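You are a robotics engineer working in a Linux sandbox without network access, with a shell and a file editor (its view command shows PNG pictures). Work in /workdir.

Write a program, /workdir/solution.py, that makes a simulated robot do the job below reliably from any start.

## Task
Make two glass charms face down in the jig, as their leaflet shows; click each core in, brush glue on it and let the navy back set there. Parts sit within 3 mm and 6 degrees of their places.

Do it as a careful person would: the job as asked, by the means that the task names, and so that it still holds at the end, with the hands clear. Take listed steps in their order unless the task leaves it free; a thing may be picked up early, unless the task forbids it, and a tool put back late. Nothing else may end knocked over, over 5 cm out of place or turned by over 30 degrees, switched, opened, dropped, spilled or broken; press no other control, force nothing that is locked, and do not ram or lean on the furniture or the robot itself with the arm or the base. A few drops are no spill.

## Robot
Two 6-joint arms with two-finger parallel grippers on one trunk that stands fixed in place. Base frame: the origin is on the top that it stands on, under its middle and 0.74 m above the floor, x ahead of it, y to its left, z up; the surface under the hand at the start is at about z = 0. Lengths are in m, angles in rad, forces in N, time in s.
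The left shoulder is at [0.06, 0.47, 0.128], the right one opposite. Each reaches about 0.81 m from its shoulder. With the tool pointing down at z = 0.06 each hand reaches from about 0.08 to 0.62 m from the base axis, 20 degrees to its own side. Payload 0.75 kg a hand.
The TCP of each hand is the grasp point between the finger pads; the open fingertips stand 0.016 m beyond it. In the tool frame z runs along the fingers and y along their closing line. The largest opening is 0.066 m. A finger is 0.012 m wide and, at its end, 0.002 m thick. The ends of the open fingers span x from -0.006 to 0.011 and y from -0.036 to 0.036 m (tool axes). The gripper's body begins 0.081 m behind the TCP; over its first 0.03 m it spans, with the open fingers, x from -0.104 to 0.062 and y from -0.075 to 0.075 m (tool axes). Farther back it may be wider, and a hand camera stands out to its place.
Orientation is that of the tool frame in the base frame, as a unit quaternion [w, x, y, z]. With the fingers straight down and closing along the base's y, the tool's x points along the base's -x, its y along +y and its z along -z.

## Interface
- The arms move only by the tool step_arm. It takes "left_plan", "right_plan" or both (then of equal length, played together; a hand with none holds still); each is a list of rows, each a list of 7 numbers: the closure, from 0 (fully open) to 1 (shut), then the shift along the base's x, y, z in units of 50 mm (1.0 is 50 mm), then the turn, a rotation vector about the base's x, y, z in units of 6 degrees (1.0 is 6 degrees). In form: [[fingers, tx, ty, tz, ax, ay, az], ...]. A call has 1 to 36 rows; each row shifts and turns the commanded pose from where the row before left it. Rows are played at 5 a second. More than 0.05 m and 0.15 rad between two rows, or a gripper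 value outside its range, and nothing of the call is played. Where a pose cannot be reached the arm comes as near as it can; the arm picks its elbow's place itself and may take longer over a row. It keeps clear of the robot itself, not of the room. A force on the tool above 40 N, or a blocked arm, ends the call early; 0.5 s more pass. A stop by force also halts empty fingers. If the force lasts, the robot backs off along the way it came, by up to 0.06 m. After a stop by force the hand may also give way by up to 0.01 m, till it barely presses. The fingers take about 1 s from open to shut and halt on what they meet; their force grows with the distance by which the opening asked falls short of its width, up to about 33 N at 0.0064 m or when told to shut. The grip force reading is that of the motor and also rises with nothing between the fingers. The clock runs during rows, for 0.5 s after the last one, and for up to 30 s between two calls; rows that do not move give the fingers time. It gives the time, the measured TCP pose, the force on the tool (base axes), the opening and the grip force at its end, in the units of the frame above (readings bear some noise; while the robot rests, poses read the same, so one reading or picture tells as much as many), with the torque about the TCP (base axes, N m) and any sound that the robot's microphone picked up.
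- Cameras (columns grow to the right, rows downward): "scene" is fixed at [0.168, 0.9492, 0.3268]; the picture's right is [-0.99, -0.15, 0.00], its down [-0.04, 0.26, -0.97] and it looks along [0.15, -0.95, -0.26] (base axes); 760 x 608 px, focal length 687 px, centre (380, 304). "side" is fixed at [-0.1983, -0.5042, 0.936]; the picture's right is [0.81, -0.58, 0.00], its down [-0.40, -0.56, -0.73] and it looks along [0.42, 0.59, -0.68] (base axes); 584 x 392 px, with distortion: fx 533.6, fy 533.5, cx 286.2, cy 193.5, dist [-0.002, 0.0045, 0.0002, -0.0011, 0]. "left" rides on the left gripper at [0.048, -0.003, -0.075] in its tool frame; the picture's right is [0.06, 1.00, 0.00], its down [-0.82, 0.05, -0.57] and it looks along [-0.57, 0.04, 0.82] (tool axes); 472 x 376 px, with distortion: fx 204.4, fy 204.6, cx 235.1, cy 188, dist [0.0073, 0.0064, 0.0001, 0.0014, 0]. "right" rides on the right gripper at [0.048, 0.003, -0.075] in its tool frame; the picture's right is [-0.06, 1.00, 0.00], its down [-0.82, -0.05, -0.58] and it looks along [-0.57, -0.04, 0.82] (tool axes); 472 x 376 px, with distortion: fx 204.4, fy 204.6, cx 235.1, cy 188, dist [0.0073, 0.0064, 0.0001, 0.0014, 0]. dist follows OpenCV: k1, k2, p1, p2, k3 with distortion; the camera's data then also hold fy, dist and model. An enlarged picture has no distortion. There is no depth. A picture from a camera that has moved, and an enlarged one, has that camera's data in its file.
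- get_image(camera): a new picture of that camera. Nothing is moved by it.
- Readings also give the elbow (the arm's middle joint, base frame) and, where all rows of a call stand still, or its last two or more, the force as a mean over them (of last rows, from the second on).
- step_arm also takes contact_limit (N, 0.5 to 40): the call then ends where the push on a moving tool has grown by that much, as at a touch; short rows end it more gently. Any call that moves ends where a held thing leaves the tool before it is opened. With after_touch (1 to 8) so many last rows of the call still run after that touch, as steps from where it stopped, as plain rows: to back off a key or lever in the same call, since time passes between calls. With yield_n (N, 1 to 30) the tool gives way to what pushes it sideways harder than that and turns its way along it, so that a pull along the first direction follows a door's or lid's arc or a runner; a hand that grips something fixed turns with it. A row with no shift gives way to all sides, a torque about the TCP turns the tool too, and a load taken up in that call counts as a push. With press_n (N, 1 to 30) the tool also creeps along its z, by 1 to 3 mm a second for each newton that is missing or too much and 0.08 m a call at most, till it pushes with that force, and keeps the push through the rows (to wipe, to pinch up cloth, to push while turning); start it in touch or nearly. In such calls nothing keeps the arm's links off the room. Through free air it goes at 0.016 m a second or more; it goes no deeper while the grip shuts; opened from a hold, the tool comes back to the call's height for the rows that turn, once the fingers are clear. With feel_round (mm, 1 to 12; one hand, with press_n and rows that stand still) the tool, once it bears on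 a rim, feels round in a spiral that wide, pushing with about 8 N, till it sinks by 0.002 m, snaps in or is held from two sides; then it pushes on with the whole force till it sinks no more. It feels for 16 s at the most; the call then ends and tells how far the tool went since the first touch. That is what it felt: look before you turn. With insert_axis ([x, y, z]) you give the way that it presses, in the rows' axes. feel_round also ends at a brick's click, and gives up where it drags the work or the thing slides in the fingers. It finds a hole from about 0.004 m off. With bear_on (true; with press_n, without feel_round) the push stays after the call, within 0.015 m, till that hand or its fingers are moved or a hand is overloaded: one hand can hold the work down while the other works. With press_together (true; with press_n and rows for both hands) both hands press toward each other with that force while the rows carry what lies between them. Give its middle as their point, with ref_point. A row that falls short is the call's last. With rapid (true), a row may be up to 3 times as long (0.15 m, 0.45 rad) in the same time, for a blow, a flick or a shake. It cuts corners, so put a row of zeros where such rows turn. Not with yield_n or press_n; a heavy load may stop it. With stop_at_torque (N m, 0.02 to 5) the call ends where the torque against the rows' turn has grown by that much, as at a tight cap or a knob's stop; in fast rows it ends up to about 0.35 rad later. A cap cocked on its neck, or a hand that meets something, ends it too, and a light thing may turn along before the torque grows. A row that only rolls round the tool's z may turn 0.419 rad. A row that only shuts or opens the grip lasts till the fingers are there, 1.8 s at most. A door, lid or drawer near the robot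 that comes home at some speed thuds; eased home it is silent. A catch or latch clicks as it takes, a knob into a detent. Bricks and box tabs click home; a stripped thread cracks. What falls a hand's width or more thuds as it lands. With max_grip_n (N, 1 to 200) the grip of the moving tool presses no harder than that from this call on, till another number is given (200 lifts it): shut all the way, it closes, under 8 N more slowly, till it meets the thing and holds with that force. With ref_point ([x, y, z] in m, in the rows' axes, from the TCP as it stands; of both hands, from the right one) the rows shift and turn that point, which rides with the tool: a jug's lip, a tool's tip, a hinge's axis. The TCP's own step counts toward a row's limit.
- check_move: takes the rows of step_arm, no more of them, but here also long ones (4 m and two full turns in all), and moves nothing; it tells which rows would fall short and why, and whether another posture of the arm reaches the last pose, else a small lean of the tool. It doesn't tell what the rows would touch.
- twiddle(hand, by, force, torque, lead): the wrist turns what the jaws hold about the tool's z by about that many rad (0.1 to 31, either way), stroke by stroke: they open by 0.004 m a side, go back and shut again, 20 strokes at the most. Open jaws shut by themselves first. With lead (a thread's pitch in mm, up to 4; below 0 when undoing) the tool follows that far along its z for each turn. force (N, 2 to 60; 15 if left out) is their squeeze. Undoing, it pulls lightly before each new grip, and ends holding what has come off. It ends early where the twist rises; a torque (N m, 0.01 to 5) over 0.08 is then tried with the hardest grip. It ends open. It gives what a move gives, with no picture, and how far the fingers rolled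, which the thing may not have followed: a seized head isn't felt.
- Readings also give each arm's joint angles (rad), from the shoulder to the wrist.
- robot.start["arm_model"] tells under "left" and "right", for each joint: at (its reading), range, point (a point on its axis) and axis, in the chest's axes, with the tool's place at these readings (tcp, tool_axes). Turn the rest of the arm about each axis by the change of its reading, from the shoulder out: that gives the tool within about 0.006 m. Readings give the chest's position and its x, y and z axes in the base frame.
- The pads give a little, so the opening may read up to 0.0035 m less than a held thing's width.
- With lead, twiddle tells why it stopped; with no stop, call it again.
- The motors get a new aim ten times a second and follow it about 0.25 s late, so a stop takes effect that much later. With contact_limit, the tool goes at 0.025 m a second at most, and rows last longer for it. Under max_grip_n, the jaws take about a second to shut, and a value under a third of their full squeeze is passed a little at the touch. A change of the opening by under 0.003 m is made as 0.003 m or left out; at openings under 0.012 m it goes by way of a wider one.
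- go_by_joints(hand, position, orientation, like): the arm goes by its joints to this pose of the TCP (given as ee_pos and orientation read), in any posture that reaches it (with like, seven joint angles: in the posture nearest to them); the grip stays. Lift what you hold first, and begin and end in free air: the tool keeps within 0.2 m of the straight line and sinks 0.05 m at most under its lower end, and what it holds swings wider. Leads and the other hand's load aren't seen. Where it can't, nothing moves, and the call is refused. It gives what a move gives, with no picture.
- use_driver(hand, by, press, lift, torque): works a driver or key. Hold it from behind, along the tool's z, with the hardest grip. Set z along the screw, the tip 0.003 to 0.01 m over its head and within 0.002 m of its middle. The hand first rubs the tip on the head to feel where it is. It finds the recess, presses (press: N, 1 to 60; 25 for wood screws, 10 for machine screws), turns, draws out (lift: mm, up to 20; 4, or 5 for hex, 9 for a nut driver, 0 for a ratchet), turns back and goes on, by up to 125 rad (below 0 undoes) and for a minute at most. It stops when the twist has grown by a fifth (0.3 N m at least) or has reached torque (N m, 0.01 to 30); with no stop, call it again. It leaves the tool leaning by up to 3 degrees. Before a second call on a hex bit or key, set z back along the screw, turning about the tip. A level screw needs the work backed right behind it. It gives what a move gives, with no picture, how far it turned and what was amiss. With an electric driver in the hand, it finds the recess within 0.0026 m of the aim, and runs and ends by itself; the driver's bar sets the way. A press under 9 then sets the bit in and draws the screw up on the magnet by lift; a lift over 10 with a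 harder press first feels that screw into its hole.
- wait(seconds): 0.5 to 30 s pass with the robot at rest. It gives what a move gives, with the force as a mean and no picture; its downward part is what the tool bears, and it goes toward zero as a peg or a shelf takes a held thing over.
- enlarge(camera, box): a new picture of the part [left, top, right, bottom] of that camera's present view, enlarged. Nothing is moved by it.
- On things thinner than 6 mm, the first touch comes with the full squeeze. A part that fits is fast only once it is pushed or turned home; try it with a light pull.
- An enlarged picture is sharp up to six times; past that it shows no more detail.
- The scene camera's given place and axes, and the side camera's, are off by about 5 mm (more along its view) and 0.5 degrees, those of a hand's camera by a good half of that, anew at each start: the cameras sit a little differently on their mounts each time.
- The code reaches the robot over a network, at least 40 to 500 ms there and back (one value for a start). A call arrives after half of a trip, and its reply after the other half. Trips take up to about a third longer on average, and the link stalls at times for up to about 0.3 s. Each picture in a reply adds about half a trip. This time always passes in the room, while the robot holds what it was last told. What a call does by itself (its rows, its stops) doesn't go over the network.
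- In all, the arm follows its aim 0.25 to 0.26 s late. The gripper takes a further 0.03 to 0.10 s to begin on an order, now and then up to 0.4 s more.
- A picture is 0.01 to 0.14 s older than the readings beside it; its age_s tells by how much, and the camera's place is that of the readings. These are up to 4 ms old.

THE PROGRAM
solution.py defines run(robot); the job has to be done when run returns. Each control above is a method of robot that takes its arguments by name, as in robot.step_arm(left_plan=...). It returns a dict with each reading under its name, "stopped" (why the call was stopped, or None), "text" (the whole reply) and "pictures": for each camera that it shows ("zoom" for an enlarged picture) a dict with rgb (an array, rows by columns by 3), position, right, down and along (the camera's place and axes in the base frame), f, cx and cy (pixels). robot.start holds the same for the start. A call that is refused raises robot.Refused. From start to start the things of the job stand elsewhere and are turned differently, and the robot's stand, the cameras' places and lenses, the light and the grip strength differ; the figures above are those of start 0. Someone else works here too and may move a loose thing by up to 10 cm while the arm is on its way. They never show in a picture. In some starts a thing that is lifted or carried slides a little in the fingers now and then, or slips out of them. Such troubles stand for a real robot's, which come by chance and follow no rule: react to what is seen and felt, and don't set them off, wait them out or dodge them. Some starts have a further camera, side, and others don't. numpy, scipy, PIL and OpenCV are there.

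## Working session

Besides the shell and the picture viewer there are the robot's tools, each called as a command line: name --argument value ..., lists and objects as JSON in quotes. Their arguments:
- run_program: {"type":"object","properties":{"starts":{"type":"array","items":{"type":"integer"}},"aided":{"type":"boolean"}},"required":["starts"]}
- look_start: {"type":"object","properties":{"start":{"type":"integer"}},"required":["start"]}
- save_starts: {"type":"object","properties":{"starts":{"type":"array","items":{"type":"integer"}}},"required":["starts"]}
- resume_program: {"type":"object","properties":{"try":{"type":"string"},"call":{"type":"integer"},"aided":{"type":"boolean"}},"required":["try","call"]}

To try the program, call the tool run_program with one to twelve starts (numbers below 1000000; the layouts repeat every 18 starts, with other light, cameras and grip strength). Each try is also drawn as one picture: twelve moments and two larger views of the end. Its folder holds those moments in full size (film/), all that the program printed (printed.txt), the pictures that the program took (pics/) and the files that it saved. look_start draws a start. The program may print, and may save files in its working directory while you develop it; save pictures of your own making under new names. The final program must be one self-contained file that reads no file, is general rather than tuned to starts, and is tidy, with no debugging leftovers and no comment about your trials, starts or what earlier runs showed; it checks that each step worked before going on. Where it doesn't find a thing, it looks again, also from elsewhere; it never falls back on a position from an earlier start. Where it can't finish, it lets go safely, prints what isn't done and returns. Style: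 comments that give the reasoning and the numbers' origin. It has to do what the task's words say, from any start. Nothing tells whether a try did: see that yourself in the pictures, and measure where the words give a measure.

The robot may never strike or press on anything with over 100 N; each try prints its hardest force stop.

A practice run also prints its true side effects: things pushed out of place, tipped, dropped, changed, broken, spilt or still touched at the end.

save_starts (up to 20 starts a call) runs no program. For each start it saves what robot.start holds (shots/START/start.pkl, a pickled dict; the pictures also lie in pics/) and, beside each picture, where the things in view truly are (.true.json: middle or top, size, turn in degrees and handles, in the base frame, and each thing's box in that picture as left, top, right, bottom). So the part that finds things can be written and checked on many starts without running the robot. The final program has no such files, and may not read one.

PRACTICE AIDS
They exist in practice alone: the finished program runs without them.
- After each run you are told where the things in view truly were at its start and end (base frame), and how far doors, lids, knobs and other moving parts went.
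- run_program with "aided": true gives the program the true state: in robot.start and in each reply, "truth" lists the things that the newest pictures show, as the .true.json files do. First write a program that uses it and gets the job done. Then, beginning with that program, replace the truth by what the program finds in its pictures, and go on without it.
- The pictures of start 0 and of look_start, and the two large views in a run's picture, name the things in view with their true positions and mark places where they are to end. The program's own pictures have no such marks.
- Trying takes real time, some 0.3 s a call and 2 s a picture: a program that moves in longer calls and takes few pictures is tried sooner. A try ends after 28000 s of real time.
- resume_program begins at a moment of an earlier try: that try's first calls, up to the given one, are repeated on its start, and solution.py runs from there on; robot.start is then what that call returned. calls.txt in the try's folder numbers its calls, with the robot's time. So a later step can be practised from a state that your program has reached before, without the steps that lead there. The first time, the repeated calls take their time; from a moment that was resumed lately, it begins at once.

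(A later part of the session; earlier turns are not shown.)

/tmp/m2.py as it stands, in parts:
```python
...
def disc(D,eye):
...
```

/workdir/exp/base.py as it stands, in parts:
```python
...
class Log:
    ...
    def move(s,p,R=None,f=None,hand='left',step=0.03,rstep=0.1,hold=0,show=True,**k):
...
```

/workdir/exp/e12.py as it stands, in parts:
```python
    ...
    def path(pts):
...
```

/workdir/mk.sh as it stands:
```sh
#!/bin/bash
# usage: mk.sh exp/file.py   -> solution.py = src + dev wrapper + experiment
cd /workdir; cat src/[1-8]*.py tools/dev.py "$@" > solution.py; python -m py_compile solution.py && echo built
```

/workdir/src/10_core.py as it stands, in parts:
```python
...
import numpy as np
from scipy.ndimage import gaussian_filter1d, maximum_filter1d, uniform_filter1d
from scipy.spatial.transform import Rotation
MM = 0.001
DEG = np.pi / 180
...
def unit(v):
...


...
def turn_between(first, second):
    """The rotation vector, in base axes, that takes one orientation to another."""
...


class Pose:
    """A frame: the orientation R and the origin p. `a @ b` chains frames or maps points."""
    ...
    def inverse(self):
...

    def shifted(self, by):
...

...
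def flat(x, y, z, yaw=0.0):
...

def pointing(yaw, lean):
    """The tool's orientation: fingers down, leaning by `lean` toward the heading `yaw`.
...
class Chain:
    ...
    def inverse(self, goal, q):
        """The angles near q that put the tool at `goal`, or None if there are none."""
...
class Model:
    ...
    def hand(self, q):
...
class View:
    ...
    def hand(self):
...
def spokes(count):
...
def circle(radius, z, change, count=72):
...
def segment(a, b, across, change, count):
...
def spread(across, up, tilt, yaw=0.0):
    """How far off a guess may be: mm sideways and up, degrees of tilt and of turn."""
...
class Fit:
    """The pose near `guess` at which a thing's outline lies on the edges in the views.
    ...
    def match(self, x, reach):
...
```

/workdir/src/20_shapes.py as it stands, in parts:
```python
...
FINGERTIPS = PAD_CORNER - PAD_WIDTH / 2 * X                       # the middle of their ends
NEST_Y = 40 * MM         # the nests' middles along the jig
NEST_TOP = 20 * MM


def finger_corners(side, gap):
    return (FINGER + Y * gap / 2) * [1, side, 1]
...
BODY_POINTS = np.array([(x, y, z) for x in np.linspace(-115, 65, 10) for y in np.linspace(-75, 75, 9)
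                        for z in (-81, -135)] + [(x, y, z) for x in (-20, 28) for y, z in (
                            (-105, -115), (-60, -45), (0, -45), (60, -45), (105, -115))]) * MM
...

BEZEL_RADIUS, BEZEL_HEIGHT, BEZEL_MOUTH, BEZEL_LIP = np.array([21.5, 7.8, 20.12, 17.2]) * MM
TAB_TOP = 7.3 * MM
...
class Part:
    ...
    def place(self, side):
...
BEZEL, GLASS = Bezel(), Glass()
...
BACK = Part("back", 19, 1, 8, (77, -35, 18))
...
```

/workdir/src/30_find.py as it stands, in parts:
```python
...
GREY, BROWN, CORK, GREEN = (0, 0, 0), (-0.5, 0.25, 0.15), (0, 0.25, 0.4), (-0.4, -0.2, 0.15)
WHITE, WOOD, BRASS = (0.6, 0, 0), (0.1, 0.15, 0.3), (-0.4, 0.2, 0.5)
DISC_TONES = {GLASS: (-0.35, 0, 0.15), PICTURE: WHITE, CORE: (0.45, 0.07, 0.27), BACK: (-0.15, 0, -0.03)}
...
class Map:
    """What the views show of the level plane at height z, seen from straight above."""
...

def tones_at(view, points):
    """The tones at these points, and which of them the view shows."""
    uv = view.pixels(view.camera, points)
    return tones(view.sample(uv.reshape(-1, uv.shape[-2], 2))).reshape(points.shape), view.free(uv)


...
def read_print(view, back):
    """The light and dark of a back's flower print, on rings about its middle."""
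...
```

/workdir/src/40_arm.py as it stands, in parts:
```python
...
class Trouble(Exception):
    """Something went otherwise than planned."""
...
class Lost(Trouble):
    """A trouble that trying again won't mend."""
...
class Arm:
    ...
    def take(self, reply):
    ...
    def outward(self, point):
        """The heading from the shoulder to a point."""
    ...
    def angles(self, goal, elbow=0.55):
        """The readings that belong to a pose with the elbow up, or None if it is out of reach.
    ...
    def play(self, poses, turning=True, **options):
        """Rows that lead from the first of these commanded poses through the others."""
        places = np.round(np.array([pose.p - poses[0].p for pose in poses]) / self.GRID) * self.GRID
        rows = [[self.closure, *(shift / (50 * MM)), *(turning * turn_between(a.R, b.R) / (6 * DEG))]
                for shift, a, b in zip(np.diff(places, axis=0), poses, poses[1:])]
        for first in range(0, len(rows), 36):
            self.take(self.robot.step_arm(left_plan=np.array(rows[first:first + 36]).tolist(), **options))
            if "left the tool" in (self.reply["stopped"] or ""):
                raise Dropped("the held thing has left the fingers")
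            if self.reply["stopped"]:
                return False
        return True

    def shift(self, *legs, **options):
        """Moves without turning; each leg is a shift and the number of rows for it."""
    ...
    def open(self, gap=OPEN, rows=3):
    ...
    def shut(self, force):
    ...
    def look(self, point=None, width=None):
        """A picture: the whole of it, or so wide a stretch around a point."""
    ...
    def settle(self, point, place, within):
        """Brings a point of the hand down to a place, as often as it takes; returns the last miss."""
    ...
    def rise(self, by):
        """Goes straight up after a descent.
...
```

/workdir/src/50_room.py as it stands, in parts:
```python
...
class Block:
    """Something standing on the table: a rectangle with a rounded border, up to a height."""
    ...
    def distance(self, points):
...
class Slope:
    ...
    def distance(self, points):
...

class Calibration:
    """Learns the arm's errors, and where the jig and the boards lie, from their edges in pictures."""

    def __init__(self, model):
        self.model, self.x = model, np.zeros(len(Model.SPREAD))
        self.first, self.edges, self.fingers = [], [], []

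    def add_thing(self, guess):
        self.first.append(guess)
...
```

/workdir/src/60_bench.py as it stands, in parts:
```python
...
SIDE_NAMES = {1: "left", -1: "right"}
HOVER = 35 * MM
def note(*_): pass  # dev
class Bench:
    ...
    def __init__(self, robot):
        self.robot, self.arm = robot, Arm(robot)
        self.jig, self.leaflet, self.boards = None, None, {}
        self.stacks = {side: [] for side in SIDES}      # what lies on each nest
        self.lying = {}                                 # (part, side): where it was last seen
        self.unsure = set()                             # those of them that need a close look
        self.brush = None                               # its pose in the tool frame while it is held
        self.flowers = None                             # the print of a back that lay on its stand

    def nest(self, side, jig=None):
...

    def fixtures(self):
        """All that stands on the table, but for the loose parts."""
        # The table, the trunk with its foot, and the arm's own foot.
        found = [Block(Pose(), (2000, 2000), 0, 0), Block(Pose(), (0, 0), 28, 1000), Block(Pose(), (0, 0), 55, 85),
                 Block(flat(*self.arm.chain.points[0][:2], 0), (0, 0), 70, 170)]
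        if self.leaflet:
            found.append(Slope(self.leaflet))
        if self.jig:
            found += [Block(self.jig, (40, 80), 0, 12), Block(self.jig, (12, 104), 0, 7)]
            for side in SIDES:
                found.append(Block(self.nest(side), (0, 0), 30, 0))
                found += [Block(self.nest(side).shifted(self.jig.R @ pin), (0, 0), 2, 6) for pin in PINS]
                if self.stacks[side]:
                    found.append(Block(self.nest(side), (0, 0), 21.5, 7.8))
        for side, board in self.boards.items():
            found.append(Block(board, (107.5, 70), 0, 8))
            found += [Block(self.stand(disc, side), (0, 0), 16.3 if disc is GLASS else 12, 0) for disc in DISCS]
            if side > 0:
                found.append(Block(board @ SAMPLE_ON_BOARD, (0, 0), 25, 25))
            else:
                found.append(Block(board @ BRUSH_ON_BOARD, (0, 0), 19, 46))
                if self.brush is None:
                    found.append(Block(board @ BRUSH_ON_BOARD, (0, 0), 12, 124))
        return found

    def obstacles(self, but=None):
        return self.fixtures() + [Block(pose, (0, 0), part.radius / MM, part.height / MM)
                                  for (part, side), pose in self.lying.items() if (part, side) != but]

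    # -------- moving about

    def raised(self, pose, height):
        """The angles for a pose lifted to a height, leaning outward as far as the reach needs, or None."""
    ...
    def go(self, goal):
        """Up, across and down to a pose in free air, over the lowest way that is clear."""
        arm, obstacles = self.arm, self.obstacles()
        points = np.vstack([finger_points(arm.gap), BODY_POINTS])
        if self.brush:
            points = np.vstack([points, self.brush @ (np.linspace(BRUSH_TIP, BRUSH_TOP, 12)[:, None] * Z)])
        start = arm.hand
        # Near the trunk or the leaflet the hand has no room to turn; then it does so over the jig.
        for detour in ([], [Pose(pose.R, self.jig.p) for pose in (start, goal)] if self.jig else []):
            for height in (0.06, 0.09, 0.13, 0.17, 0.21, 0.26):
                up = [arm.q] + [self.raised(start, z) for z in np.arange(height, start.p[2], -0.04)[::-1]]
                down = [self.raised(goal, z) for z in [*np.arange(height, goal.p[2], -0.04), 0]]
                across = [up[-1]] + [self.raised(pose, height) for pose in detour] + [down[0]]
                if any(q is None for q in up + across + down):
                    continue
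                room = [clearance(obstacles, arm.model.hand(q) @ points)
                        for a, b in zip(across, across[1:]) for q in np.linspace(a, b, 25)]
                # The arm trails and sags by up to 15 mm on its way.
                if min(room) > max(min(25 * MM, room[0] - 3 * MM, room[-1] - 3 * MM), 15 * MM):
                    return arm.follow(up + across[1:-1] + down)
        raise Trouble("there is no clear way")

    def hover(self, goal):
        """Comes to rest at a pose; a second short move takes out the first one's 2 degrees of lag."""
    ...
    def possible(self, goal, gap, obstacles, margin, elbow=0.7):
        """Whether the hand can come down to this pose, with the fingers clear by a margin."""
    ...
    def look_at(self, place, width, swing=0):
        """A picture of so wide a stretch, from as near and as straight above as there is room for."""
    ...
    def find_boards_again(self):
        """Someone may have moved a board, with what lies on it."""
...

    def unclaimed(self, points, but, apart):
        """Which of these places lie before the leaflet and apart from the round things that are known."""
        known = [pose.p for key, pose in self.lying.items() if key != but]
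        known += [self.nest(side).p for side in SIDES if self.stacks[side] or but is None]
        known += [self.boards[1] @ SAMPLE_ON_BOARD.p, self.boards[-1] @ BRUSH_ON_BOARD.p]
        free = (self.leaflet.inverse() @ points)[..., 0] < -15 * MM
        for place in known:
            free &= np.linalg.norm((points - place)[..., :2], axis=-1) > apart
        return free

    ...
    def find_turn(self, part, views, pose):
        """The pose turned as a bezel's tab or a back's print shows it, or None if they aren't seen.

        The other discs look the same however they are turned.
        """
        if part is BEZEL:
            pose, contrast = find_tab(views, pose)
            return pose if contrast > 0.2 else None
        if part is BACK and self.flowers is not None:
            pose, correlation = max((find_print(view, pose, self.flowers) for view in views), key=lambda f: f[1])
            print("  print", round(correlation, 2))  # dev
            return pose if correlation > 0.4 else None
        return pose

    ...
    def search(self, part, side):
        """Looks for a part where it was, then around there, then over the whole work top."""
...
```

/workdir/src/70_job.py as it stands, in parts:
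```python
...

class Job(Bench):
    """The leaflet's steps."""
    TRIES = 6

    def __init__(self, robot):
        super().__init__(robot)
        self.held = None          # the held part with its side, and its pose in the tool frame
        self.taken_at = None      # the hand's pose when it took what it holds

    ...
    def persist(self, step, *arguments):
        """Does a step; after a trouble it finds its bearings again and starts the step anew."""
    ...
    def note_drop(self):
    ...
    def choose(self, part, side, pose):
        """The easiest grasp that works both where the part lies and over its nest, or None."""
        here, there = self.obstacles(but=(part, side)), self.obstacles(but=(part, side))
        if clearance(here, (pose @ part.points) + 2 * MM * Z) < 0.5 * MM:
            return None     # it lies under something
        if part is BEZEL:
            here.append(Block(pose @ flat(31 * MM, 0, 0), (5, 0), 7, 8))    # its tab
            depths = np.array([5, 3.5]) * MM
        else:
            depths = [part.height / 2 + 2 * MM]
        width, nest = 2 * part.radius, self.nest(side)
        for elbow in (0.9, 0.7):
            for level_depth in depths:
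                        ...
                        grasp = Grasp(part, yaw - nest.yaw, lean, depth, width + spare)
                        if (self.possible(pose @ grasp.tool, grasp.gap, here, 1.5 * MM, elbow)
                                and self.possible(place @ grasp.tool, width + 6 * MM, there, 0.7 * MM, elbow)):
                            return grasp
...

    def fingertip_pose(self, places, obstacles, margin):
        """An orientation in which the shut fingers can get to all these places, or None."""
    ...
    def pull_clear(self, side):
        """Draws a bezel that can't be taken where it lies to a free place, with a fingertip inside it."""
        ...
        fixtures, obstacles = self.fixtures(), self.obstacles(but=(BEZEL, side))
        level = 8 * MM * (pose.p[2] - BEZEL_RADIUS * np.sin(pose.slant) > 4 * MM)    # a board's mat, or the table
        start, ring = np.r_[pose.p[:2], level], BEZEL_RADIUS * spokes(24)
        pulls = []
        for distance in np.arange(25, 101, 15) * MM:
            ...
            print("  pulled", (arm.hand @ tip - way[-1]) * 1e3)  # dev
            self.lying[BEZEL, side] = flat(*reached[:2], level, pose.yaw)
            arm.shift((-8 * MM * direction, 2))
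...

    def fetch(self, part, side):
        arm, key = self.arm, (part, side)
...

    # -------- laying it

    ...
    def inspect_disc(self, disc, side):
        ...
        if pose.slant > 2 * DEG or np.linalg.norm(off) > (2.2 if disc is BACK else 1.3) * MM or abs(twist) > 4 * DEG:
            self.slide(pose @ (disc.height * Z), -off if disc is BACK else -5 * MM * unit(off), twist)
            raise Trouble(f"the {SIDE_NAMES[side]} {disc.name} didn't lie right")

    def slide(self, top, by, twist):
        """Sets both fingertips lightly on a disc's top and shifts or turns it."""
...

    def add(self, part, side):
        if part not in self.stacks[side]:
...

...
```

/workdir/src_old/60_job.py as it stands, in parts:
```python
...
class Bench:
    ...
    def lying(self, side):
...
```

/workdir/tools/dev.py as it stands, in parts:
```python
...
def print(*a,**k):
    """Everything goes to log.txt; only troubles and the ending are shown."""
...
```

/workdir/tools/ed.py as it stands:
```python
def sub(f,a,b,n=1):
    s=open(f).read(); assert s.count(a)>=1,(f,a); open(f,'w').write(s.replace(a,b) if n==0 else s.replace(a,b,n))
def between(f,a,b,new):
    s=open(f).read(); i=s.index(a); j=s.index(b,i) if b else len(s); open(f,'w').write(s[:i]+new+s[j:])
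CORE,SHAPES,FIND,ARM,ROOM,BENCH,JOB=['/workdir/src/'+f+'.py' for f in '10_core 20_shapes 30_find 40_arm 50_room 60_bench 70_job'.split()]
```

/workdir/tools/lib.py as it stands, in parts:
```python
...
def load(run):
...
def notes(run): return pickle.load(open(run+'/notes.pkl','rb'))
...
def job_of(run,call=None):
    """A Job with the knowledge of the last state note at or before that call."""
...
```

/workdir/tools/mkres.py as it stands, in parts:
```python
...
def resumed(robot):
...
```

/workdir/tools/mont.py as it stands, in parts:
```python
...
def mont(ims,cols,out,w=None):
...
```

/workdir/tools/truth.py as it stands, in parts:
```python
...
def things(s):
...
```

```bash
cd /workdir && cat > tools/lanes.py <<'E'
from lib import *
from truth import things
for s in range(18):
    T=things(s); 
    J=[t for t in T if 'jig' in t['name']]
    G=sorted([t for t in T if t['name']=='glass cabochon'],key=lambda t:-t['centre'][1])
    B=[flat(*g['centre'][:2],0,(g['yaw']+90)*DEG)@flat(.075,-side*.035,0) for g,side in zip(G,(1,-1))] if len(G)==2 else []
    print(s,[(j['name'],j['centre'][:2],j['yaw']) for j in J][:1],[(b.p[:2]*1e3).round().tolist()+[round(b.yaw/DEG)] for b in B])
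E
python tools/lanes.py; for r in runs/03[0-2]_* runs/029* runs/01[678]*; do python - $r <<'E'
import sys; sys.path.insert(0,'tools')
from lib import *
r=sys.argv[1]
try:
    S=[n[1] for n in notes(r) if n[0]=='state'][0]; P=lambda p:Pose(np.array(p[0]),p[1]); jig=P(S['jig'])
    pts=jig@np.array([[x,y,0] for x in (-.012,.012) for y in (-.104,.104)]+[[x,y,0] for x in (-.04,.04) for y in (-.08,.08)])
    print(r[5:],(jig.p[:2]*1e3).round(),[round(Block(P(b),(107.5,70),0,8).distance(pts).min()*1e3) for b in S['boards'].values()],'leaflet',round(S['leaflet'][1][0]*1e3))
except Exception as e: pass
E
done | sort -t_ -k2,2 -u
```

```text
0 [] [[303.0, 358.0, 8], [407.0, -52.0, -3]]
1 [] [[322.0, 383.0, -28], [357.0, -41.0, 1]]
2 [] [[294.0, 392.0, 7], [381.0, 3.0, -3]]
3 [] [[290.0, 386.0, 21], [297.0, -34.0, 16]]
4 [] [[319.0, 378.0, 18], [385.0, -27.0, 1]]
5 [] [[291.0, 354.0, -13], [307.0, -38.0, -6]]
6 [] [[263.0, 342.0, 2], [248.0, -39.0, 10]]
7 [] [[279.0, 405.0, 3], [276.0, -33.0, -19]]
8 [] [[333.0, 397.0, -21], [306.0, -29.0, -5]]
9 [] [[251.0, 334.0, 13], [305.0, -36.0, 7]]
10 [] [[288.0, 418.0, 2], [325.0, -45.0, 0]]
11 [] [[315.0, 418.0, -10], [316.0, -54.0, 0]]
12 [] [[331.0, 347.0, 6], [329.0, -59.0, -1]]
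13 [] [[309.0, 400.0, -10], [200.0, -35.0, 0]]
14 [] [[242.0, 341.0, 12], [280.0, -46.0, 4]]
15 [] [[279.0, 373.0, -20], [308.0, -42.0, -10]]
16 [] [[274.0, 408.0, -12], [323.0, -55.0, 3]]
17 [] [[288.0, 414.0, 9], [342.0, -53.0, 2]]
032_start1 [283. 159.] [47, 28] leaflet 488
032_start10 [277. 157.] [83, 31] leaflet 464
032_start11 [294. 157.] [85, 41] leaflet 473
032_start12 [292. 163.] [7, 44] leaflet 479
031_start16 [284. 159.] [67, 43] leaflet 476
030_start16 [284. 159.] [68, 43] leaflet 476
032_start17 [296. 165.] [77, 41] leaflet 494
030_start2 [330. 208.] [12, 30] leaflet 518
032_start4 [336. 160.] [39, 13] leaflet 533
030_start5 [289. 156.] [16, 19] leaflet 464
030_start6 [289. 155.] [8, 15] leaflet 479
032_start7 [280. 158.] [70, 14] leaflet 476
030_start7 [280. 158.] [71, 14] leaflet 476
031_start8 [332. 159.] [51, 16] leaflet 536
030_start8 [333. 159.] [51, 16] leaflet 536
```

```bash
cd /workdir && cp -r src src_bak1 && cat > /tmp/e.py <<'E'
from ed import *
sub(CORE,"from scipy.ndimage import gaussian_filter1d, maximum_filter1d, uniform_filter1d","from scipy.ndimage import distance_transform_edt, gaussian_filter1d, maximum_filter1d, uniform_filter1d")
sub(SHAPES,'''BEZEL_RADIUS, BEZEL_HEIGHT''','''def ledge_outline(eye):
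    """Where the redder border of a board or of the table begins, to both sides of a disc."""
    left, right = (segment(np.array([BORDER, side * 22 * MM, 0]), np.array([BORDER, side * 42 * MM, 0]), -X, [1, 0, -1], 20)
                   for side in (-1, 1))
    return left + right


BEZEL_RADIUS, BEZEL_HEIGHT''')
sub(SHAPES,'''NEST_TOP = 20 * MM
''','''NEST_TOP = 20 * MM
BOARD_TOP = 8 * MM
BORDER = 4.6 * MM        # the wood round a board's mat and round the table's top
''')
sub(FIND,'''def tones_at(''','''def table_edge_drawing(x, y):
    return [((x > 0) & (x < 20) & (np.abs(y) < 30), GREY), ((x > 0) & (x < BORDER / MM) & (np.abs(y) < 30), BEECH)]


def tones_at(''')
sub(FIND,"WHITE, WOOD, BRASS = (0.6, 0, 0), (0.1, 0.15, 0.3), (-0.4, 0.2, 0.5)","WHITE, WOOD, BEECH, BRASS = (0.6, 0, 0), (0.1, 0.15, 0.3), (0.1, 0.25, 0.45), (-0.4, 0.2, 0.5)")
sub(ROOM,'''class Calibration:''','''class Routes:
    """The easiest ways for a disc that is slid over a top, from its place to all others."""
    STEP = 3 * MM

    def __init__(self, start, radius, firm, yielding):
        line = np.arange(-0.2, 0.62, self.STEP)
        self.points = np.stack(np.meshgrid(line, line, [start[2]], indexing="ij"), -1)[:, :, 0]

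        def room(obstacles, height):
            free = np.min([obstacle.distance(self.points + height * Z) for obstacle in obstacles], 0) > 0
            return (distance_transform_edt(free) - distance_transform_edt(~free)) * self.STEP

        # It keeps on its top and off what is firm; where it must, it shoves aside what yields.
        # The gripper's body likes to keep away from what is tall.
        cost = (1 + 1e4 * ((room(firm, 2 * MM) < radius) | (room(firm, -2 * MM) > -8 * MM))
                + ((radius + 10 * MM - room(firm + yielding, 2 * MM)).clip(0) / (3 * MM)) ** 2
                + ((0.15 - room(firm + yielding, 0.11)).clip(0) / 0.03) ** 2)
        self.total = np.full(cost.shape, np.inf)
        self.total[self.cell(start)] = 0
        for _ in range(sum(cost.shape)):
            self.total = np.minimum(self.total, cv2.erode(self.total, None) + cost)

    def cell(self, place):
        return tuple(np.round((place - self.points[0, 0])[:2] / self.STEP).astype(int))

    def effort(self, end):
        return self.total[self.cell(end)]

    def way(self, end):
        """Places some 15 mm apart, the last one being the end."""
        cells = [self.cell(end)]
        while self.total[cells[-1]] > 0:
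            i, j = cells[-1]
            cells.append(min(((i + a, j + b) for a in (0, -1, 1) for b in (0, -1, 1)), key=lambda c: self.total[c]))
        smooth = gaussian_filter1d(self.points[tuple(np.transpose(cells))], 2, axis=0, mode="nearest")
        return np.vstack([smooth[4:-2:4][::-1], end])


class Calibration:''')
between(BENCH,"    def fixtures(self):","        if self.leaflet:",'''    def fixed(self):
        """What can't be moved, beginning with the table, the trunk with its foot, and the arm's own foot."""
        found = [Block(self.table_edge @ flat(1, 0, 0), (1000, 1000), 0, 0), Block(Pose(), (0, 0), 28, 1000),
                 Block(Pose(), (0, 0), 55, 85), Block(flat(*self.arm.chain.points[0][:2], 0), (0, 0), 70, 170)]
''')
sub(BENCH,'''        for side, board in self.boards.items():
            found.append(Block(board, (107.5''','''        return found

    def fixtures(self):
        """All that stands on the table, but for the loose parts."""
        found = self.fixed()
        for side, board in self.boards.items():
            found.append(Block(board, (107.5''')
sub(BENCH,'''        self.stacks = {side''','''        self.table_edge = flat(-1, 0, 0)                # it is looked for only if it is needed
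        self.stacks = {side''')
sub(BENCH,'''    def unclaimed(self''','''    def find_ledges(self, place):
        """Poses on the edge of the top at a place, with their x axes pointing inward."""
        if place[2] > 0:
            board = min(self.boards.values(), key=lambda board: np.linalg.norm(board.p - place))
            return [board @ flat(0, 0, BOARD_TOP, quarter * np.pi / 2) @ flat(-out * MM, along * MM, 0)
                    for quarter, (out, half) in enumerate([(107.5, 70), (70, 107.5)] * 2)
                    for along in np.arange(35 - half, half - 34, 10)]
        # The table's near edge is free midway between the trunk and the arm's foot.
        middle = np.array([-0.06, self.arm.chain.points[0][1] / 2, 0])
        plan = Map([self.look_at(middle, 0.22)], 0, middle - [0.12, 0.06, 0], middle + [0.1, 0.06, 0], 1 * MM)
        note("pic")  # dev
        edge, score = plan.match(table_edge_drawing, 0.037, np.arange(-8, 9) * DEG,
                                 np.abs(plan.points[..., 1] - middle[1]) < 10 * MM)
        print("  table edge", edge.p * 1e3, round(edge.yaw / DEG), round(score, 2))  # dev
        if score < 0.6:
            raise Trouble("the table's edge isn't in sight")
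        self.table_edge = edge
        return [edge]

    def unclaimed(self''')

# ---- the job
between(JOB,"        if part is BEZEL:\n            here.append","        width, nest",'''        depths, spare_height = [part.height / 2 + 2 * MM], 0
        if part is BEZEL:
            here.append(Block(pose @ flat(31 * MM, 0, 0), (5, 0), 7, 8))    # its tab
            depths = [5 * MM, 3.5 * MM]
        elif part is CORE:
            # It is thick enough to be pinched off a bare top, with the fingertips nearly touching that.
            depths, spare_height = depths + [2.2 * MM], 1.5 * MM
''')
sub(JOB,"if (self.possible(pose @ grasp.tool, grasp.gap, here, 1.5 * MM, elbow)","if (self.possible(pose.shifted(spare_height * Z) @ grasp.tool, grasp.gap, here, 1.5 * MM, elbow)")
sub(JOB,'''        level = 8 * MM * (pose.p[2] - BEZEL_RADIUS * np.sin(pose.slant) > 4 * MM)    # a board's mat, or the table
        start, ring = np.r_[pose.p[:2], level], BEZEL_RADIUS * spokes(24)
''','''        start, ring = ground(BEZEL, pose), BEZEL_RADIUS * spokes(24)
''')
sub(JOB,"flat(*reached[:2], level, pose.yaw)","flat(*reached[:2], start[2], pose.yaw)")
sub(JOB,'''class Job(Bench):''','''def ground(part, pose):
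    """The place under a loose part, on the top that its lowest point rests on: a board's or the table's."""
    return np.r_[pose.p[:2], BOARD_TOP * (pose.p[2] - part.radius * np.sin(pose.slant) > BOARD_TOP / 2)]


class Job(Bench):''')
between(JOB,"    def fetch(self, part, side):","    # -------- laying it",'''    def slide(self, start, way, twist=0, obstacles=None):
        """Sets both fingertips lightly on a disc's top, leads it through these shifts and turns it.

        Returns the shift that was made.
        """
        arm, start = self.arm, start + 3 * MM * Z
        tool = self.fingertip_pose([start, *(start + way)], obstacles or self.obstacles(), 1 * MM)
        if tool is None:
            raise Lost("there is no room to slide a disc")
        R, tip = tool
        arm.open(18 * MM, 4)
        self.hover(Pose(R, start + 20 * MM * Z - R @ tip))
        arm.settle(tip, start, np.ones(3) * 1.2 * MM)
        arm.shift((np.zeros(3), 8), press_n=3)
        first = arm.hand
        print("  slide from", (arm.hand @ tip - start) * 1e3, "by", way[-1] * 1e3, round(twist / DEG))  # dev
        # The joints first give by some millimetres, so it goes on till the readings show the move.
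        for by, share in [(by, 1) for by in way[:-1]] + [(way[-1], 0.8)] * 8:
            left = (by - (arm.hand @ tip - first @ tip)) * [1, 1, 0]
            angle = twist - turn_between(first.R, arm.hand.R)[2]
            if np.linalg.norm(left) > 0.7 * MM or (twist and abs(angle) > 1 * DEG):
                shares = np.linspace(0, share, 5 + int(np.linalg.norm(left) / 0.01 + abs(angle) / 0.1))
                arm.play([flat(*(s * left), s * angle) for s in shares], press_n=3)
                print("   slid", (arm.hand @ tip - first @ tip - by) * 1e3, round(turn_between(first.R, arm.hand.R)[2] / DEG, 1))  # dev
        moved = (arm.hand @ tip - first @ tip) * [1, 1, 0]
        arm.rise(HOVER)
        return moved

    def sight(self, part, side, tool, width=0.08, doubt=spread(2.5, 0.7, 0.7)):
        """Hovers over the tool's pose for a part and looks where the part lies exactly."""
        guess = self.lying[part, side]
        if self.arm.closure:
            self.arm.open(rows=2)
        self.hover(tool.shifted(HOVER * Z))
        view = self.arm.look(guess.p, width)
        fit = Fit([view], part.outline, guess, doubt)
        note("fits", fit)  # dev
        print(part.name, side, (fit.pose.p - guess.p) * 1e3, round(fit.support, 2), "yaw", round(np.arctan2(-tool.R[0, 1], tool.R[1, 1]) / DEG), "lean", round(-np.arcsin(tool.R[2, 0]) / DEG))  # dev
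        self.unsure.add((part, side))
        if fit.support < 0.68:
            raise Trouble(f"the {SIDE_NAMES[side]} {part.name} isn't where it was")
        self.lying[part, side] = fit.pose
        return view, fit.pose

    def grip(self, part, side, narrower=0):
        """Shuts the fingers on a part and lifts it. The pads give by about 1 mm."""
        arm = self.arm
        arm.shut(part.force)
        if not -3 * MM - narrower < arm.gap - 2 * part.radius < 1 * MM:
            raise Trouble(f"the fingers didn't close on the {part.name}")
        held = arm.hand.inverse() @ self.lying.pop((part, side))
        held.p[1] = 0       # the fingers centre it
        self.held, self.taken_at = ((part, side), held), arm.hand
        arm.rise(HOVER)

    def fetch(self, part, side):
        for _ in range(3):
            if (part, side) in self.unsure:
                self.search(part, side)
            grasp = self.choose(part, side, self.lying[part, side])
            if grasp:
                break
            if part is not BEZEL:
                return self.fetch_over_edge(part, side)
            self.pull_clear(side)
        else:
            raise Lost(f"the {SIDE_NAMES[side]} bezel can't be taken where it lies")
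        view, pose = self.sight(part, side, self.lying[part, side] @ grasp.tool)
        if part is BACK and self.flowers is None:
            self.flowers = read_print(view, pose)
        self.arm.open(grasp.gap, 1)
        miss = self.arm.settle(grasp.point, pose @ grasp.tool @ grasp.point, np.array([1, 1, 0.6]) * MM)
        note("pick", miss)  # dev
        self.grip(part, side)

    def fetch_over_edge(self, part, side):
        """A card can't be pinched off a bare top, so it is slid part way over the top's edge.

        With its middle 3.5 mm inside, the fingers pass just outside the edge and hold it 6 mm
        beside its widest place.
        """
        arm, key = self.arm, (part, side)
        pose, gap, inside = self.lying[key], 2 * part.radius + 9 * MM, 3.5 * MM
        start, pinch = ground(part, pose), Pose(pointing(np.pi, 0), np.array([-8.2, 0, -2.5]) * MM) @ Pose(p=-FINGERTIPS)
        ledges, obstacles = self.find_ledges(start), self.obstacles(but=key)
        # On the table it may have to shove a board aside.
        firm = obstacles if start[2] else self.fixed()
        routes = Routes(start, part.radius, firm, obstacles)
        for ledge in sorted(ledges, key=lambda ledge: routes.effort(ledge @ (15 * MM * X))):
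            over_nest = self.nest(side) @ flat(*ledge @ (inside * X), pose.yaw).inverse() @ ledge @ pinch
            if self.possible(ledge @ pinch, gap, obstacles, 0.5 * MM, 0.6) and arm.angles(over_nest) is not None:
                break
        else:
            raise Lost(f"the {SIDE_NAMES[side]} {part.name} can't be taken where it lies")
        way = routes.way(ledge @ (15 * MM * X)) - start
        self.unsure.add(key)
        for attempt in range(5):
            # The fingertips press on the half that stays on the top.
            moved = self.slide(pose @ (part.height * Z) + 7 * MM * ledge.R[:, 0], way, 0, firm)
            self.lying[key] = flat(*(pose.p + moved)[:2], start[2], pose.yaw)
            if attempt == 0 and not start[2]:
                self.find_boards_again()
            view, pose = self.sight(part, side, (ledge @ pinch).shifted(10 * MM * ledge.R[:, 0]), 0.11, spread(5, 0.7, 0.3))
            edge = Fit([view], ledge_outline, ledge @ Pose(p=(ledge.inverse() @ pose.p) * Y),
                       np.array([2 * MM, 1e-6, 1e-6, 1e-6, 1e-6, 1 * DEG]), ledge.R)
            note("fits", edge)  # dev
            if edge.support < 0.6:
                raise Trouble("the edge isn't seen clearly")
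            ledge = edge.pose
            way = np.array([ledge @ (inside * X) - pose.p]) * [1, 1, 0]
            print("  edge", (ledge.inverse() @ pose.p) * 1e3, round(edge.support, 2))  # dev
            if np.linalg.norm(way) < 1.1 * MM:
                break
        else:
            raise Trouble(f"the {part.name} doesn't come to lie over the edge")
        self.lying[key] = flat(*pose.p[:2], start[2], pose.yaw)
        arm.open(gap, 1)
        miss = arm.settle(FINGERTIPS, ledge @ pinch @ FINGERTIPS, np.array([0.6, 0.6, 1]) * MM)
        note("pick", miss)  # dev
        self.grip(part, side, 3 * MM)

''')
between(JOB,"    def slide(self, top, by, twist):","    def add(self, part, side):","")
sub(JOB,'''            self.slide(pose @ (disc.height * Z), -off if disc is BACK else -5 * MM * unit(off), twist)
''','''            by = -off if disc is BACK else -5 * MM * unit(off)
            self.slide(pose @ (disc.height * Z) - by / 2, np.array([by]), twist)
''')
sub(ARM,'''            self.take(self.robot.step_arm(left_plan=np.array(rows[first:first + 36]).tolist(), **options))
''','''            try:
                self.take(self.robot.step_arm(left_plan=np.array(rows[first:first + 36]).tolist(), **options))
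            except self.robot.Refused as refusal:
                raise Trouble(f"a move was refused: {refusal}")
''')
E
PYTHONPATH=tools python /tmp/e.py && cat > exp/g1.py <<'E'
def experiment(robot):
    J=resumed(robot); arm=J.arm; J.held=None; arm.closure=0
    J.lying[BACK,1]=flat(.3675,.2635,0,-7*DEG); J.unsure.add((BACK,1))
    J.persist(J.add,BACK,1); note('state',J)
    J.fetch(BACK,-1); place=J.boards[-1]@(np.array([-45,25,8])*MM)
    tool=Pose(pointing(arm.outward(place),5*DEG),place)@Pose(p=-J.held[1].p)
    J.hover(tool.shifted(HOVER*Z)); J.note_drop(); arm.open(47*MM,1)
    J.persist(J.add,BACK,-1); note('state',J); print('Done')
E
python tools/mkres.py 032_start11 400 exp/g1.py; cat > /tmp/t.py <<'E'
import sys,time; sys.path.insert(0,'tools')
from lib import *
ims=[]
for run,xy,z in (('032_start11',(.3675,.2635),0),('032_start12',(.37,.25),0),('032_start4',(.42,.25),0),('032_start4',(.25,.05),0),('032_start4',(.36,.38),.008),('032_start11',(.29,-.06),.008)):
    J,log,V=job_of(run); J.lying={k:v for k,v in J.lying.items() if k[0] is not BEZEL}; start=np.r_[xy,z]; J.table_edge=flat(-.095,.235,0)
    ob=J.obstacles(); t=time.time(); R=Routes(start,.019,ob if z else J.fixed(),ob); L=J.find_ledges(start) if z else [J.table_edge]
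    l=min(L,key=lambda l:R.effort(l@(15*MM*X))); way=R.way(l@(15*MM*X)); print(time.time()-t,R.effort(way[-1]),len(way))
    d=lambda o,h:np.min([b.distance(R.points*[1,1,0]+h*Z) for b in o],0)<=0
    im=(255-60*d(ob,.002)-60*d(ob,.01)-60*d(ob,-.002)).astype(np.uint8); im=cv2.cvtColor(cv2.resize(im,None,fx=2,fy=2,interpolation=0),8)
    for p in [start,*way]: cv2.circle(im,tuple(int(2*c) for c in R.cell(p)[::-1]),13,(0,0,255),1)
    ims.append(im)
mont(ims,3,'view/a.png')
E
python /tmp/t.py
```

```text
built
states at [38, 38, 67, 96, 118, 147, 172, 194, 216, 224, 249, 257, 289, 312, 321, 332]
resume at call 332 {1: 4, -1: 4}
0.6159968376159668 149.0 37
0.5350322723388672 253.2497992237482 51
0.5496950149536133 265.63615504071237 42
0.5331418514251709 110.0 28
0.8332939147949219 60153.84799155243 4
0.870657205581665 30.359581692725087 5
```

View /workdir/view/a.png

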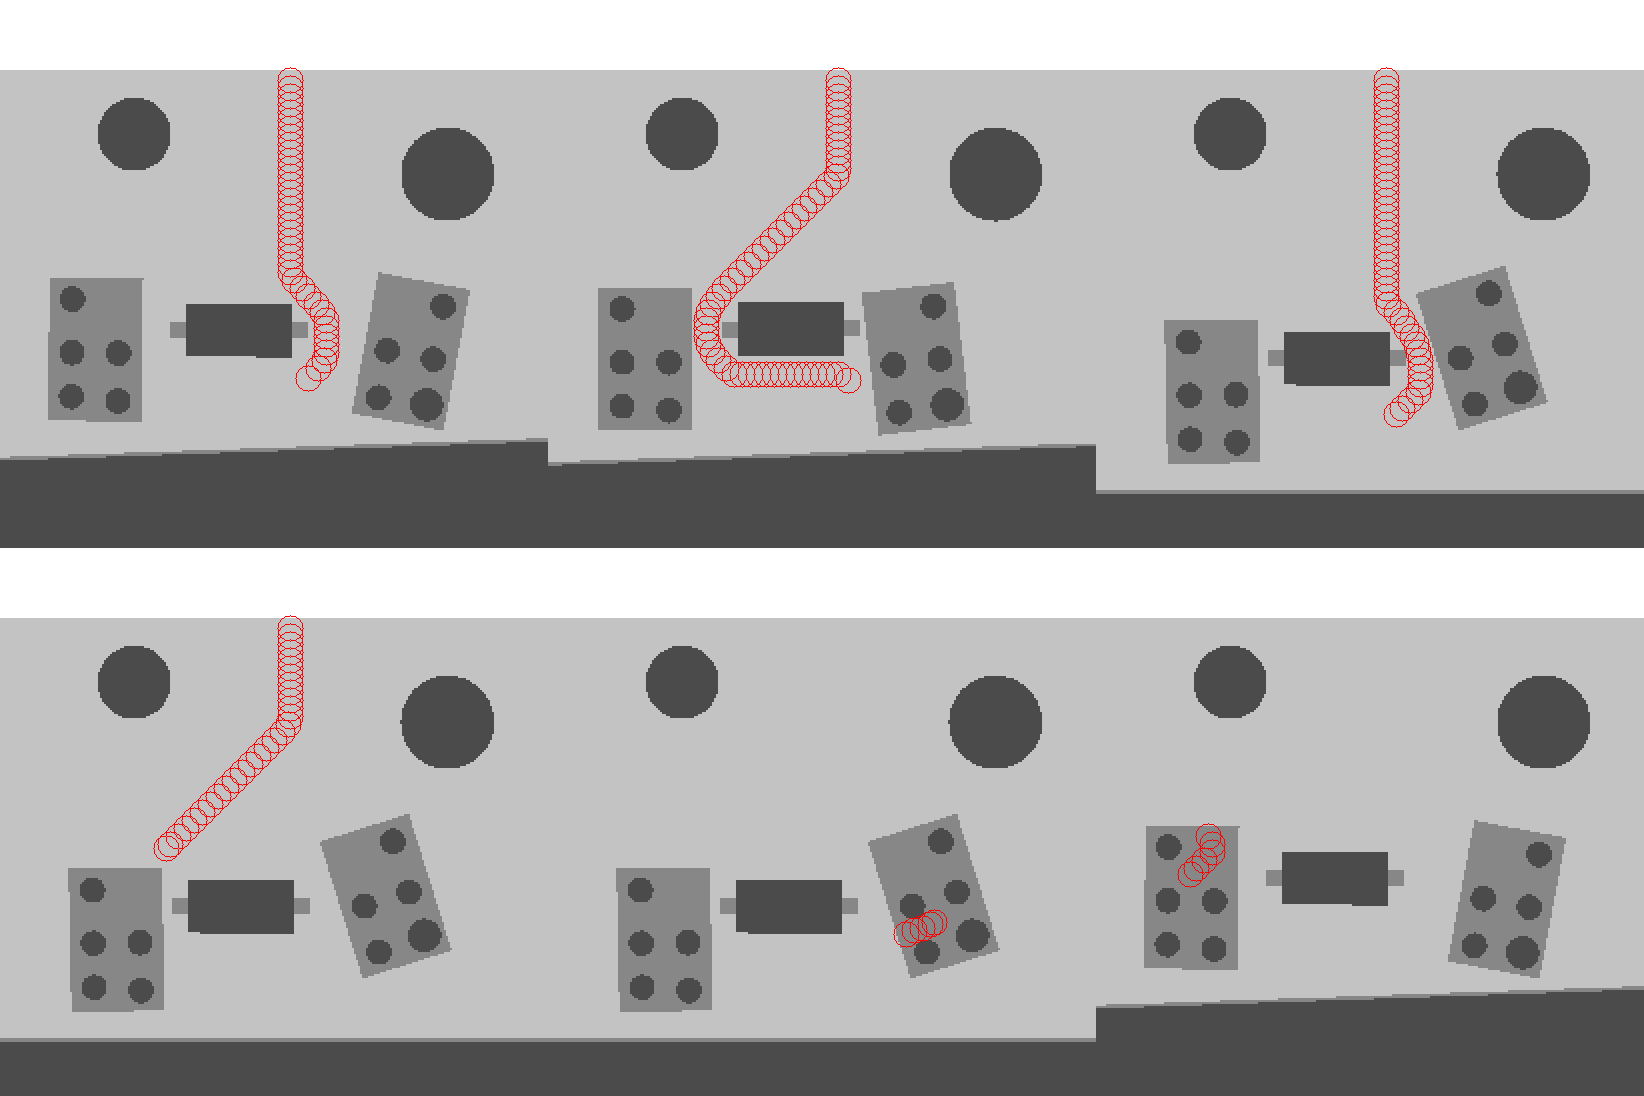

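```bash
cd /workdir && cat > /tmp/e.py <<'E'
from ed import *
sub(JOB,'''        # On the table it may have to shove a board aside.
        firm = obstacles if start[2] else self.fixed()
''','''        # On a board it passes under the other discs; on the table it may have to shove a board aside.
        firm, beside_fingers = (self.fixtures(), obstacles) if start[2] else (self.fixed(), self.fixed())
''')
sub(JOB,"way, 0, firm)","way, 0, beside_fingers)")
E
PYTHONPATH=tools python /tmp/e.py; python tools/mkres.py 032_start11 400 exp/g1.py
```

```text
built
states at [38, 38, 67, 96, 118, 147, 172, 194, 216, 224, 249, 257, 289, 312, 321, 332]
resume at call 332 {1: 4, -1: 4}
```

resume_program --try "032_start11" --call 356 --aided true

```text
start 11: the program ran to its end; ended at 884 s after 8 calls; force stops 0; side effects: none; picture: runs/042_start11/film.png
truly, at the start (base frame, m): brass bezel middle [0.248, 0.277, 0.004], turned -47.0 degrees; glass cabochon middle [0.247, 0.465, 0.018], turned -100.0 degrees; picture disc middle [0.313, 0.382, 0.019], turned -100.0 degrees; navy card back middle [0.383, 0.369, 0.019], turned -100.0 degrees; brass bezel middle [0.385, 0.131, 0.004], turned 32.0 degrees; glass cabochon middle [0.241, -0.089, 0.018], turned -90.0 degrees; picture disc middle [0.321, -0.02, 0.019], turned -90.0 degrees; navy card back middle [0.393, -0.02, 0.019], turned -90.0 degrees; inked core middle [0.325, 0.451, 0.02], turned -100.0 degrees; inked core middle [0.321, -0.09, 0.02], turned -90.0 degrees; album page middle [0.375, -0.463, 0.017], turned -90.0 degrees; album page middle [0.375, -0.551, 0.017], turned -90.0 degrees; album front cover middle [0.375, -0.375, 0.018], turned -90.0 degrees; album leaflet middle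 [0.559, -0.375, 0.133], turned -90.0 degrees; page board middle [0.375, -0.375, 0.008], turned -90.0 degrees; nut board middle [0.245, -0.525, 0.004], turned -90.0 degrees
truly, at the end (base frame, m): brass bezel middle [0.294, 0.2, 0.024], turned -88.0 degrees; navy card back middle [0.359, 0.267, 0.001], turned -97.0 degrees; brass bezel middle [0.295, 0.123, 0.024], turned -78.0 degrees; navy card back middle [0.394, -0.019, 0.019], turned -90.0 degrees; inked core middle [0.285, 0.2, 0.026], turned -91.0 degrees; inked core middle [0.285, 0.121, 0.026], turned -86.0 degrees; album page middle [0.375, -0.463, 0.017], turned -90.0 degrees; album page middle [0.375, -0.551, 0.017], turned -90.0 degrees; album front cover middle [0.375, -0.375, 0.018], turned -90.0 degrees; album leaflet middle [0.559, -0.375, 0.133], turned -90.0 degrees; page board middle [0.375, -0.375, 0.008], turned -90.0 degrees; nut board middle [0.245, -0.525, 0.004], turned -90.0 degrees; album page middle [0.375, -0.287, 0.017], turned -90.0 degrees; album back cover middle [0.235, -0.375, 0.012], turned -90.0 degrees; album page middle [0.375, -0.199, 0.017], turned -90.0 degrees; flower medallion middle [0.235, -0.249, 0.02], turned -90.0 degrees
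  7 Trouble: there is no clear way.
  8 Trouble: there is no clear way.
  8 Trouble: there is no clear way.
  8 Trouble: there is no clear way.
  8 Trouble: there is no clear way.
  8 Trouble: there is no clear way.
  8 ! le "solution.py", line 1191, in look_at
    self.go(goal)
    ~~~~~~~^^^^^^
  File "solution.py", line 1154, in go
    raise Trouble("there is no clear way")
<run_path>.Trouble: there is no clear way
```

```bash
cd /workdir && cat > /tmp/t.py <<'E'
import sys,time; sys.path.insert(0,'tools')
from lib import *
J,log,V=job_of('032_start11',400); L=load('runs/042_start11'); J.arm.take([r for n,k,r in L if 'left_ee_pos' in r][-1]); J.arm.closure=0
print(J.arm.hand.p,J.arm.q)
def go(goal):
    print('goal',goal.p,J.arm.angles(goal)); a=J.raised(J.arm.hand,.13); b=J.raised(goal,.13)
    for q in np.linspace(a,b,10):
        h=J.arm.model.hand(q); print(h.p,[round(o.distance(h@BODY_POINTS).min(),3) for o in J.fixed()[:5]])
    raise SystemExit
J.go=go; J.find_ledges(np.array([.36,.26,0]))
E
python /tmp/t.py
```

```text
[-0.06  0.23  0.12] [ 2.04 -0.21  2.18 -0.04  1.25  0.06]
goal [-0.06  0.23  0.13] [ 2.05 -0.22  2.17 -0.03  1.25  0.08]
[-0.06  0.23  0.13] [np.float64(0.174), np.float64(0.074), np.float64(0.125), np.float64(0.133), np.float64(0.476)]
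[-0.06  0.23  0.13] [np.float64(0.174), np.float64(0.075), np.float64(0.125), np.float64(0.133), np.float64(0.476)]
[-0.06  0.23  0.13] [np.float64(0.175), np.float64(0.075), np.float64(0.125), np.float64(0.133), np.float64(0.476)]
[-0.06  0.23  0.13] [np.float64(0.175), np.float64(0.076), np.float64(0.125), np.float64(0.133), np.float64(0.477)]
[-0.06  0.23  0.13] [np.float64(0.175), np.float64(0.076), np.float64(0.125), np.float64(0.133), np.float64(0.477)]
[-0.06  0.23  0.13] [np.float64(0.175), np.float64(0.076), np.float64(0.125), np.float64(0.133), np.float64(0.477)]
[-0.06  0.23  0.13] [np.float64(0.175), np.float64(0.077), np.float64(0.126), np.float64(0.133), np.float64(0.478)]
[-0.06  0.23  0.13] [np.float64(0.175), np.float64(0.077), np.float64(0.126), np.float64(0.133), np.float64(0.478)]
[-0.06  0.23  0.13] [np.float64(0.175), np.float64(0.078), np.float64(0.126), np.float64(0.133), np.float64(0.478)]
[-0.06  0.23  0.13] [np.float64(0.175), np.float64(0.078), np.float64(0.126), np.float64(0.133), np.float64(0.479)]
```

```bash
cd /workdir && head -12 runs/042_start11/log.txt | cut -c1-200; sed -i 's/J.go=go; J.find_ledges.*/J.go=go; J.look_at(np.array([.368,.264,0.01]),.11,30)/' /tmp/t.py; python /tmp/t.py
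```

```text
  4   examine back [368.73 262.62  -1.72] 1 0.93 [0.07 0.07 0.24 0.16]
  4   print 0.82
  6   table edge [-95. 244.   0.] -1 0.87
  7 Trouble: there is no clear way.
  8 Trouble: there is no clear way.
  8 Trouble: there is no clear way.
  8 Trouble: there is no clear way.
  8 Trouble: there is no clear way.
  8 Trouble: there is no clear way.
  8 ! le "solution.py", line 1191, in look_at
    self.go(goal)
    ~~~~~~~^^^^^^
[-0.06  0.23  0.12] [ 2.04 -0.21  2.18 -0.04  1.25  0.06]
goal [0.37 0.26 0.08] [ 0.58  0.16  1.88 -0.02  1.16  0.58]
[-0.06  0.23  0.13] [np.float64(0.174), np.float64(0.074), np.float64(0.125), np.float64(0.133), np.float64(0.476)]
[-0.02  0.2   0.13] [np.float64(0.176), np.float64(0.047), np.float64(0.116), np.float64(0.145), np.float64(0.452)]
[0.02 0.18 0.13] [np.float64(0.177), np.float64(0.038), np.float64(0.107), np.float64(0.156), np.float64(0.422)]
[0.07 0.17 0.13] [np.float64(0.178), np.float64(0.014), np.float64(0.093), np.float64(0.165), np.float64(0.377)]
[0.12 0.16 0.13] [np.float64(0.178), np.float64(0.069), np.float64(0.093), np.float64(0.173), np.float64(0.317)]
[0.17 0.16 0.13] [np.float64(0.178), np.float64(0.101), np.float64(0.119), np.float64(0.18), np.float64(0.26)]
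[0.22 0.17 0.13] [np.float64(0.178), np.float64(0.147), np.float64(0.149), np.float64(0.188), np.float64(0.207)]
[0.28 0.19 0.13] [np.float64(0.177), np.float64(0.204), np.float64(0.177), np.float64(0.196), np.float64(0.16)]
[0.33 0.22 0.13] [np.float64(0.176), np.float64(0.269), np.float64(0.242), np.float64(0.204), np.float64(0.12)]
[0.37 0.26 0.13] [np.float64(0.175), np.float64(0.331), np.float64(0.304), np.float64(0.212), np.float64(0.089)]
```

```bash
cd /workdir && cat > /tmp/e.py <<'E'
from ed import *
sub(BENCH,'''        # Near the trunk or the leaflet the hand has no room to turn; then it does so over the jig.
        for detour in ([], [Pose(pose.R, self.jig.p) for pose in (start, goal)] if self.jig else []):
''','''        # Near the trunk or the leaflet the hand has no room to turn; then it does so closer to its shoulder.
        roomy = arm.chain.points[0] * [1, 1, 0] + [0.11, -0.22, 0]
        for detour in ([], [Pose(start.R, roomy), Pose(goal.R, roomy)]):
''')
E
PYTHONPATH=tools python /tmp/e.py; python tools/mkres.py 032_start11 400 exp/g1.py
```

```text
built
states at [38, 38, 67, 96, 118, 147, 172, 194, 216, 224, 249, 257, 289, 312, 321, 332]
resume at call 332 {1: 4, -1: 4}
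```

resume_program --try "032_start11" --call 356 --aided true

```text
start 11: the program ran to its end; ended at 1196 s after 153 calls; force stops 0; side effects: none; picture: runs/043_start11/film.png
truly, at the start (base frame, m): brass bezel middle [0.248, 0.277, 0.004], turned -47.0 degrees; glass cabochon middle [0.247, 0.465, 0.018], turned -100.0 degrees; picture disc middle [0.313, 0.382, 0.019], turned -100.0 degrees; navy card back middle [0.383, 0.369, 0.019], turned -100.0 degrees; brass bezel middle [0.385, 0.131, 0.004], turned 32.0 degrees; glass cabochon middle [0.241, -0.089, 0.018], turned -90.0 degrees; picture disc middle [0.321, -0.02, 0.019], turned -90.0 degrees; navy card back middle [0.393, -0.02, 0.019], turned -90.0 degrees; inked core middle [0.325, 0.451, 0.02], turned -100.0 degrees; inked core middle [0.321, -0.09, 0.02], turned -90.0 degrees; album page middle [0.375, -0.463, 0.017], turned -90.0 degrees; album page middle [0.375, -0.551, 0.017], turned -90.0 degrees; album front cover middle [0.375, -0.375, 0.018], turned -90.0 degrees; album leaflet middle [0.559, -0.375, 0.133], turned -90.0 degrees; page board middle [0.375, -0.375, 0.008], turned -90.0 degrees; nut board middle [0.245, -0.525, 0.004], turned -90.0 degrees
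truly, at the end (base frame, m): brass bezel middle [0.294, 0.2, 0.024], turned -88.0 degrees; navy card back middle [-0.099, 0.246, 0.001], turned -96.0 degrees; brass bezel middle [0.295, 0.123, 0.024], turned -78.0 degrees; navy card back middle [0.394, -0.019, 0.019], turned -90.0 degrees; inked core middle [0.285, 0.2, 0.026], turned -91.0 degrees; inked core middle [0.285, 0.121, 0.026], turned -86.0 degrees; album page middle [0.375, -0.463, 0.017], turned -90.0 degrees; album page middle [0.375, -0.551, 0.017], turned -90.0 degrees; album front cover middle [0.375, -0.375, 0.018], turned -90.0 degrees; album leaflet middle [0.559, -0.375, 0.133], turned -90.0 degrees; page board middle [0.375, -0.375, 0.008], turned -90.0 degrees; nut board middle [0.245, -0.525, 0.004], turned -90.0 degrees; album page middle [0.375, -0.287, 0.017], turned -90.0 degrees; album back cover middle [0.235, -0.375, 0.012], turned -90.0 degrees; album page middle [0.375, -0.199, 0.017], turned -90.0 degrees; flower medallion middle [0.235, -0.249, 0.02], turned -90.0 degrees
137 Trouble: the hand rests on something.
145 Trouble: the table's edge isn't in sight.
147 Trouble: the table's edge isn't in sight.
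149 Trouble: the table's edge isn't in sight.
151 Trouble: the table's edge isn't in sight.
153 Trouble: the table's edge isn't in sight.
153 !                        ~~~~~~~~~~~~~~~~^^^^^^^
  File "solution.py", line 1302, in find_ledges
    raise Trouble("the table's edge isn't in sight")
<run_path>.Trouble: the table's edge isn't in sight
```

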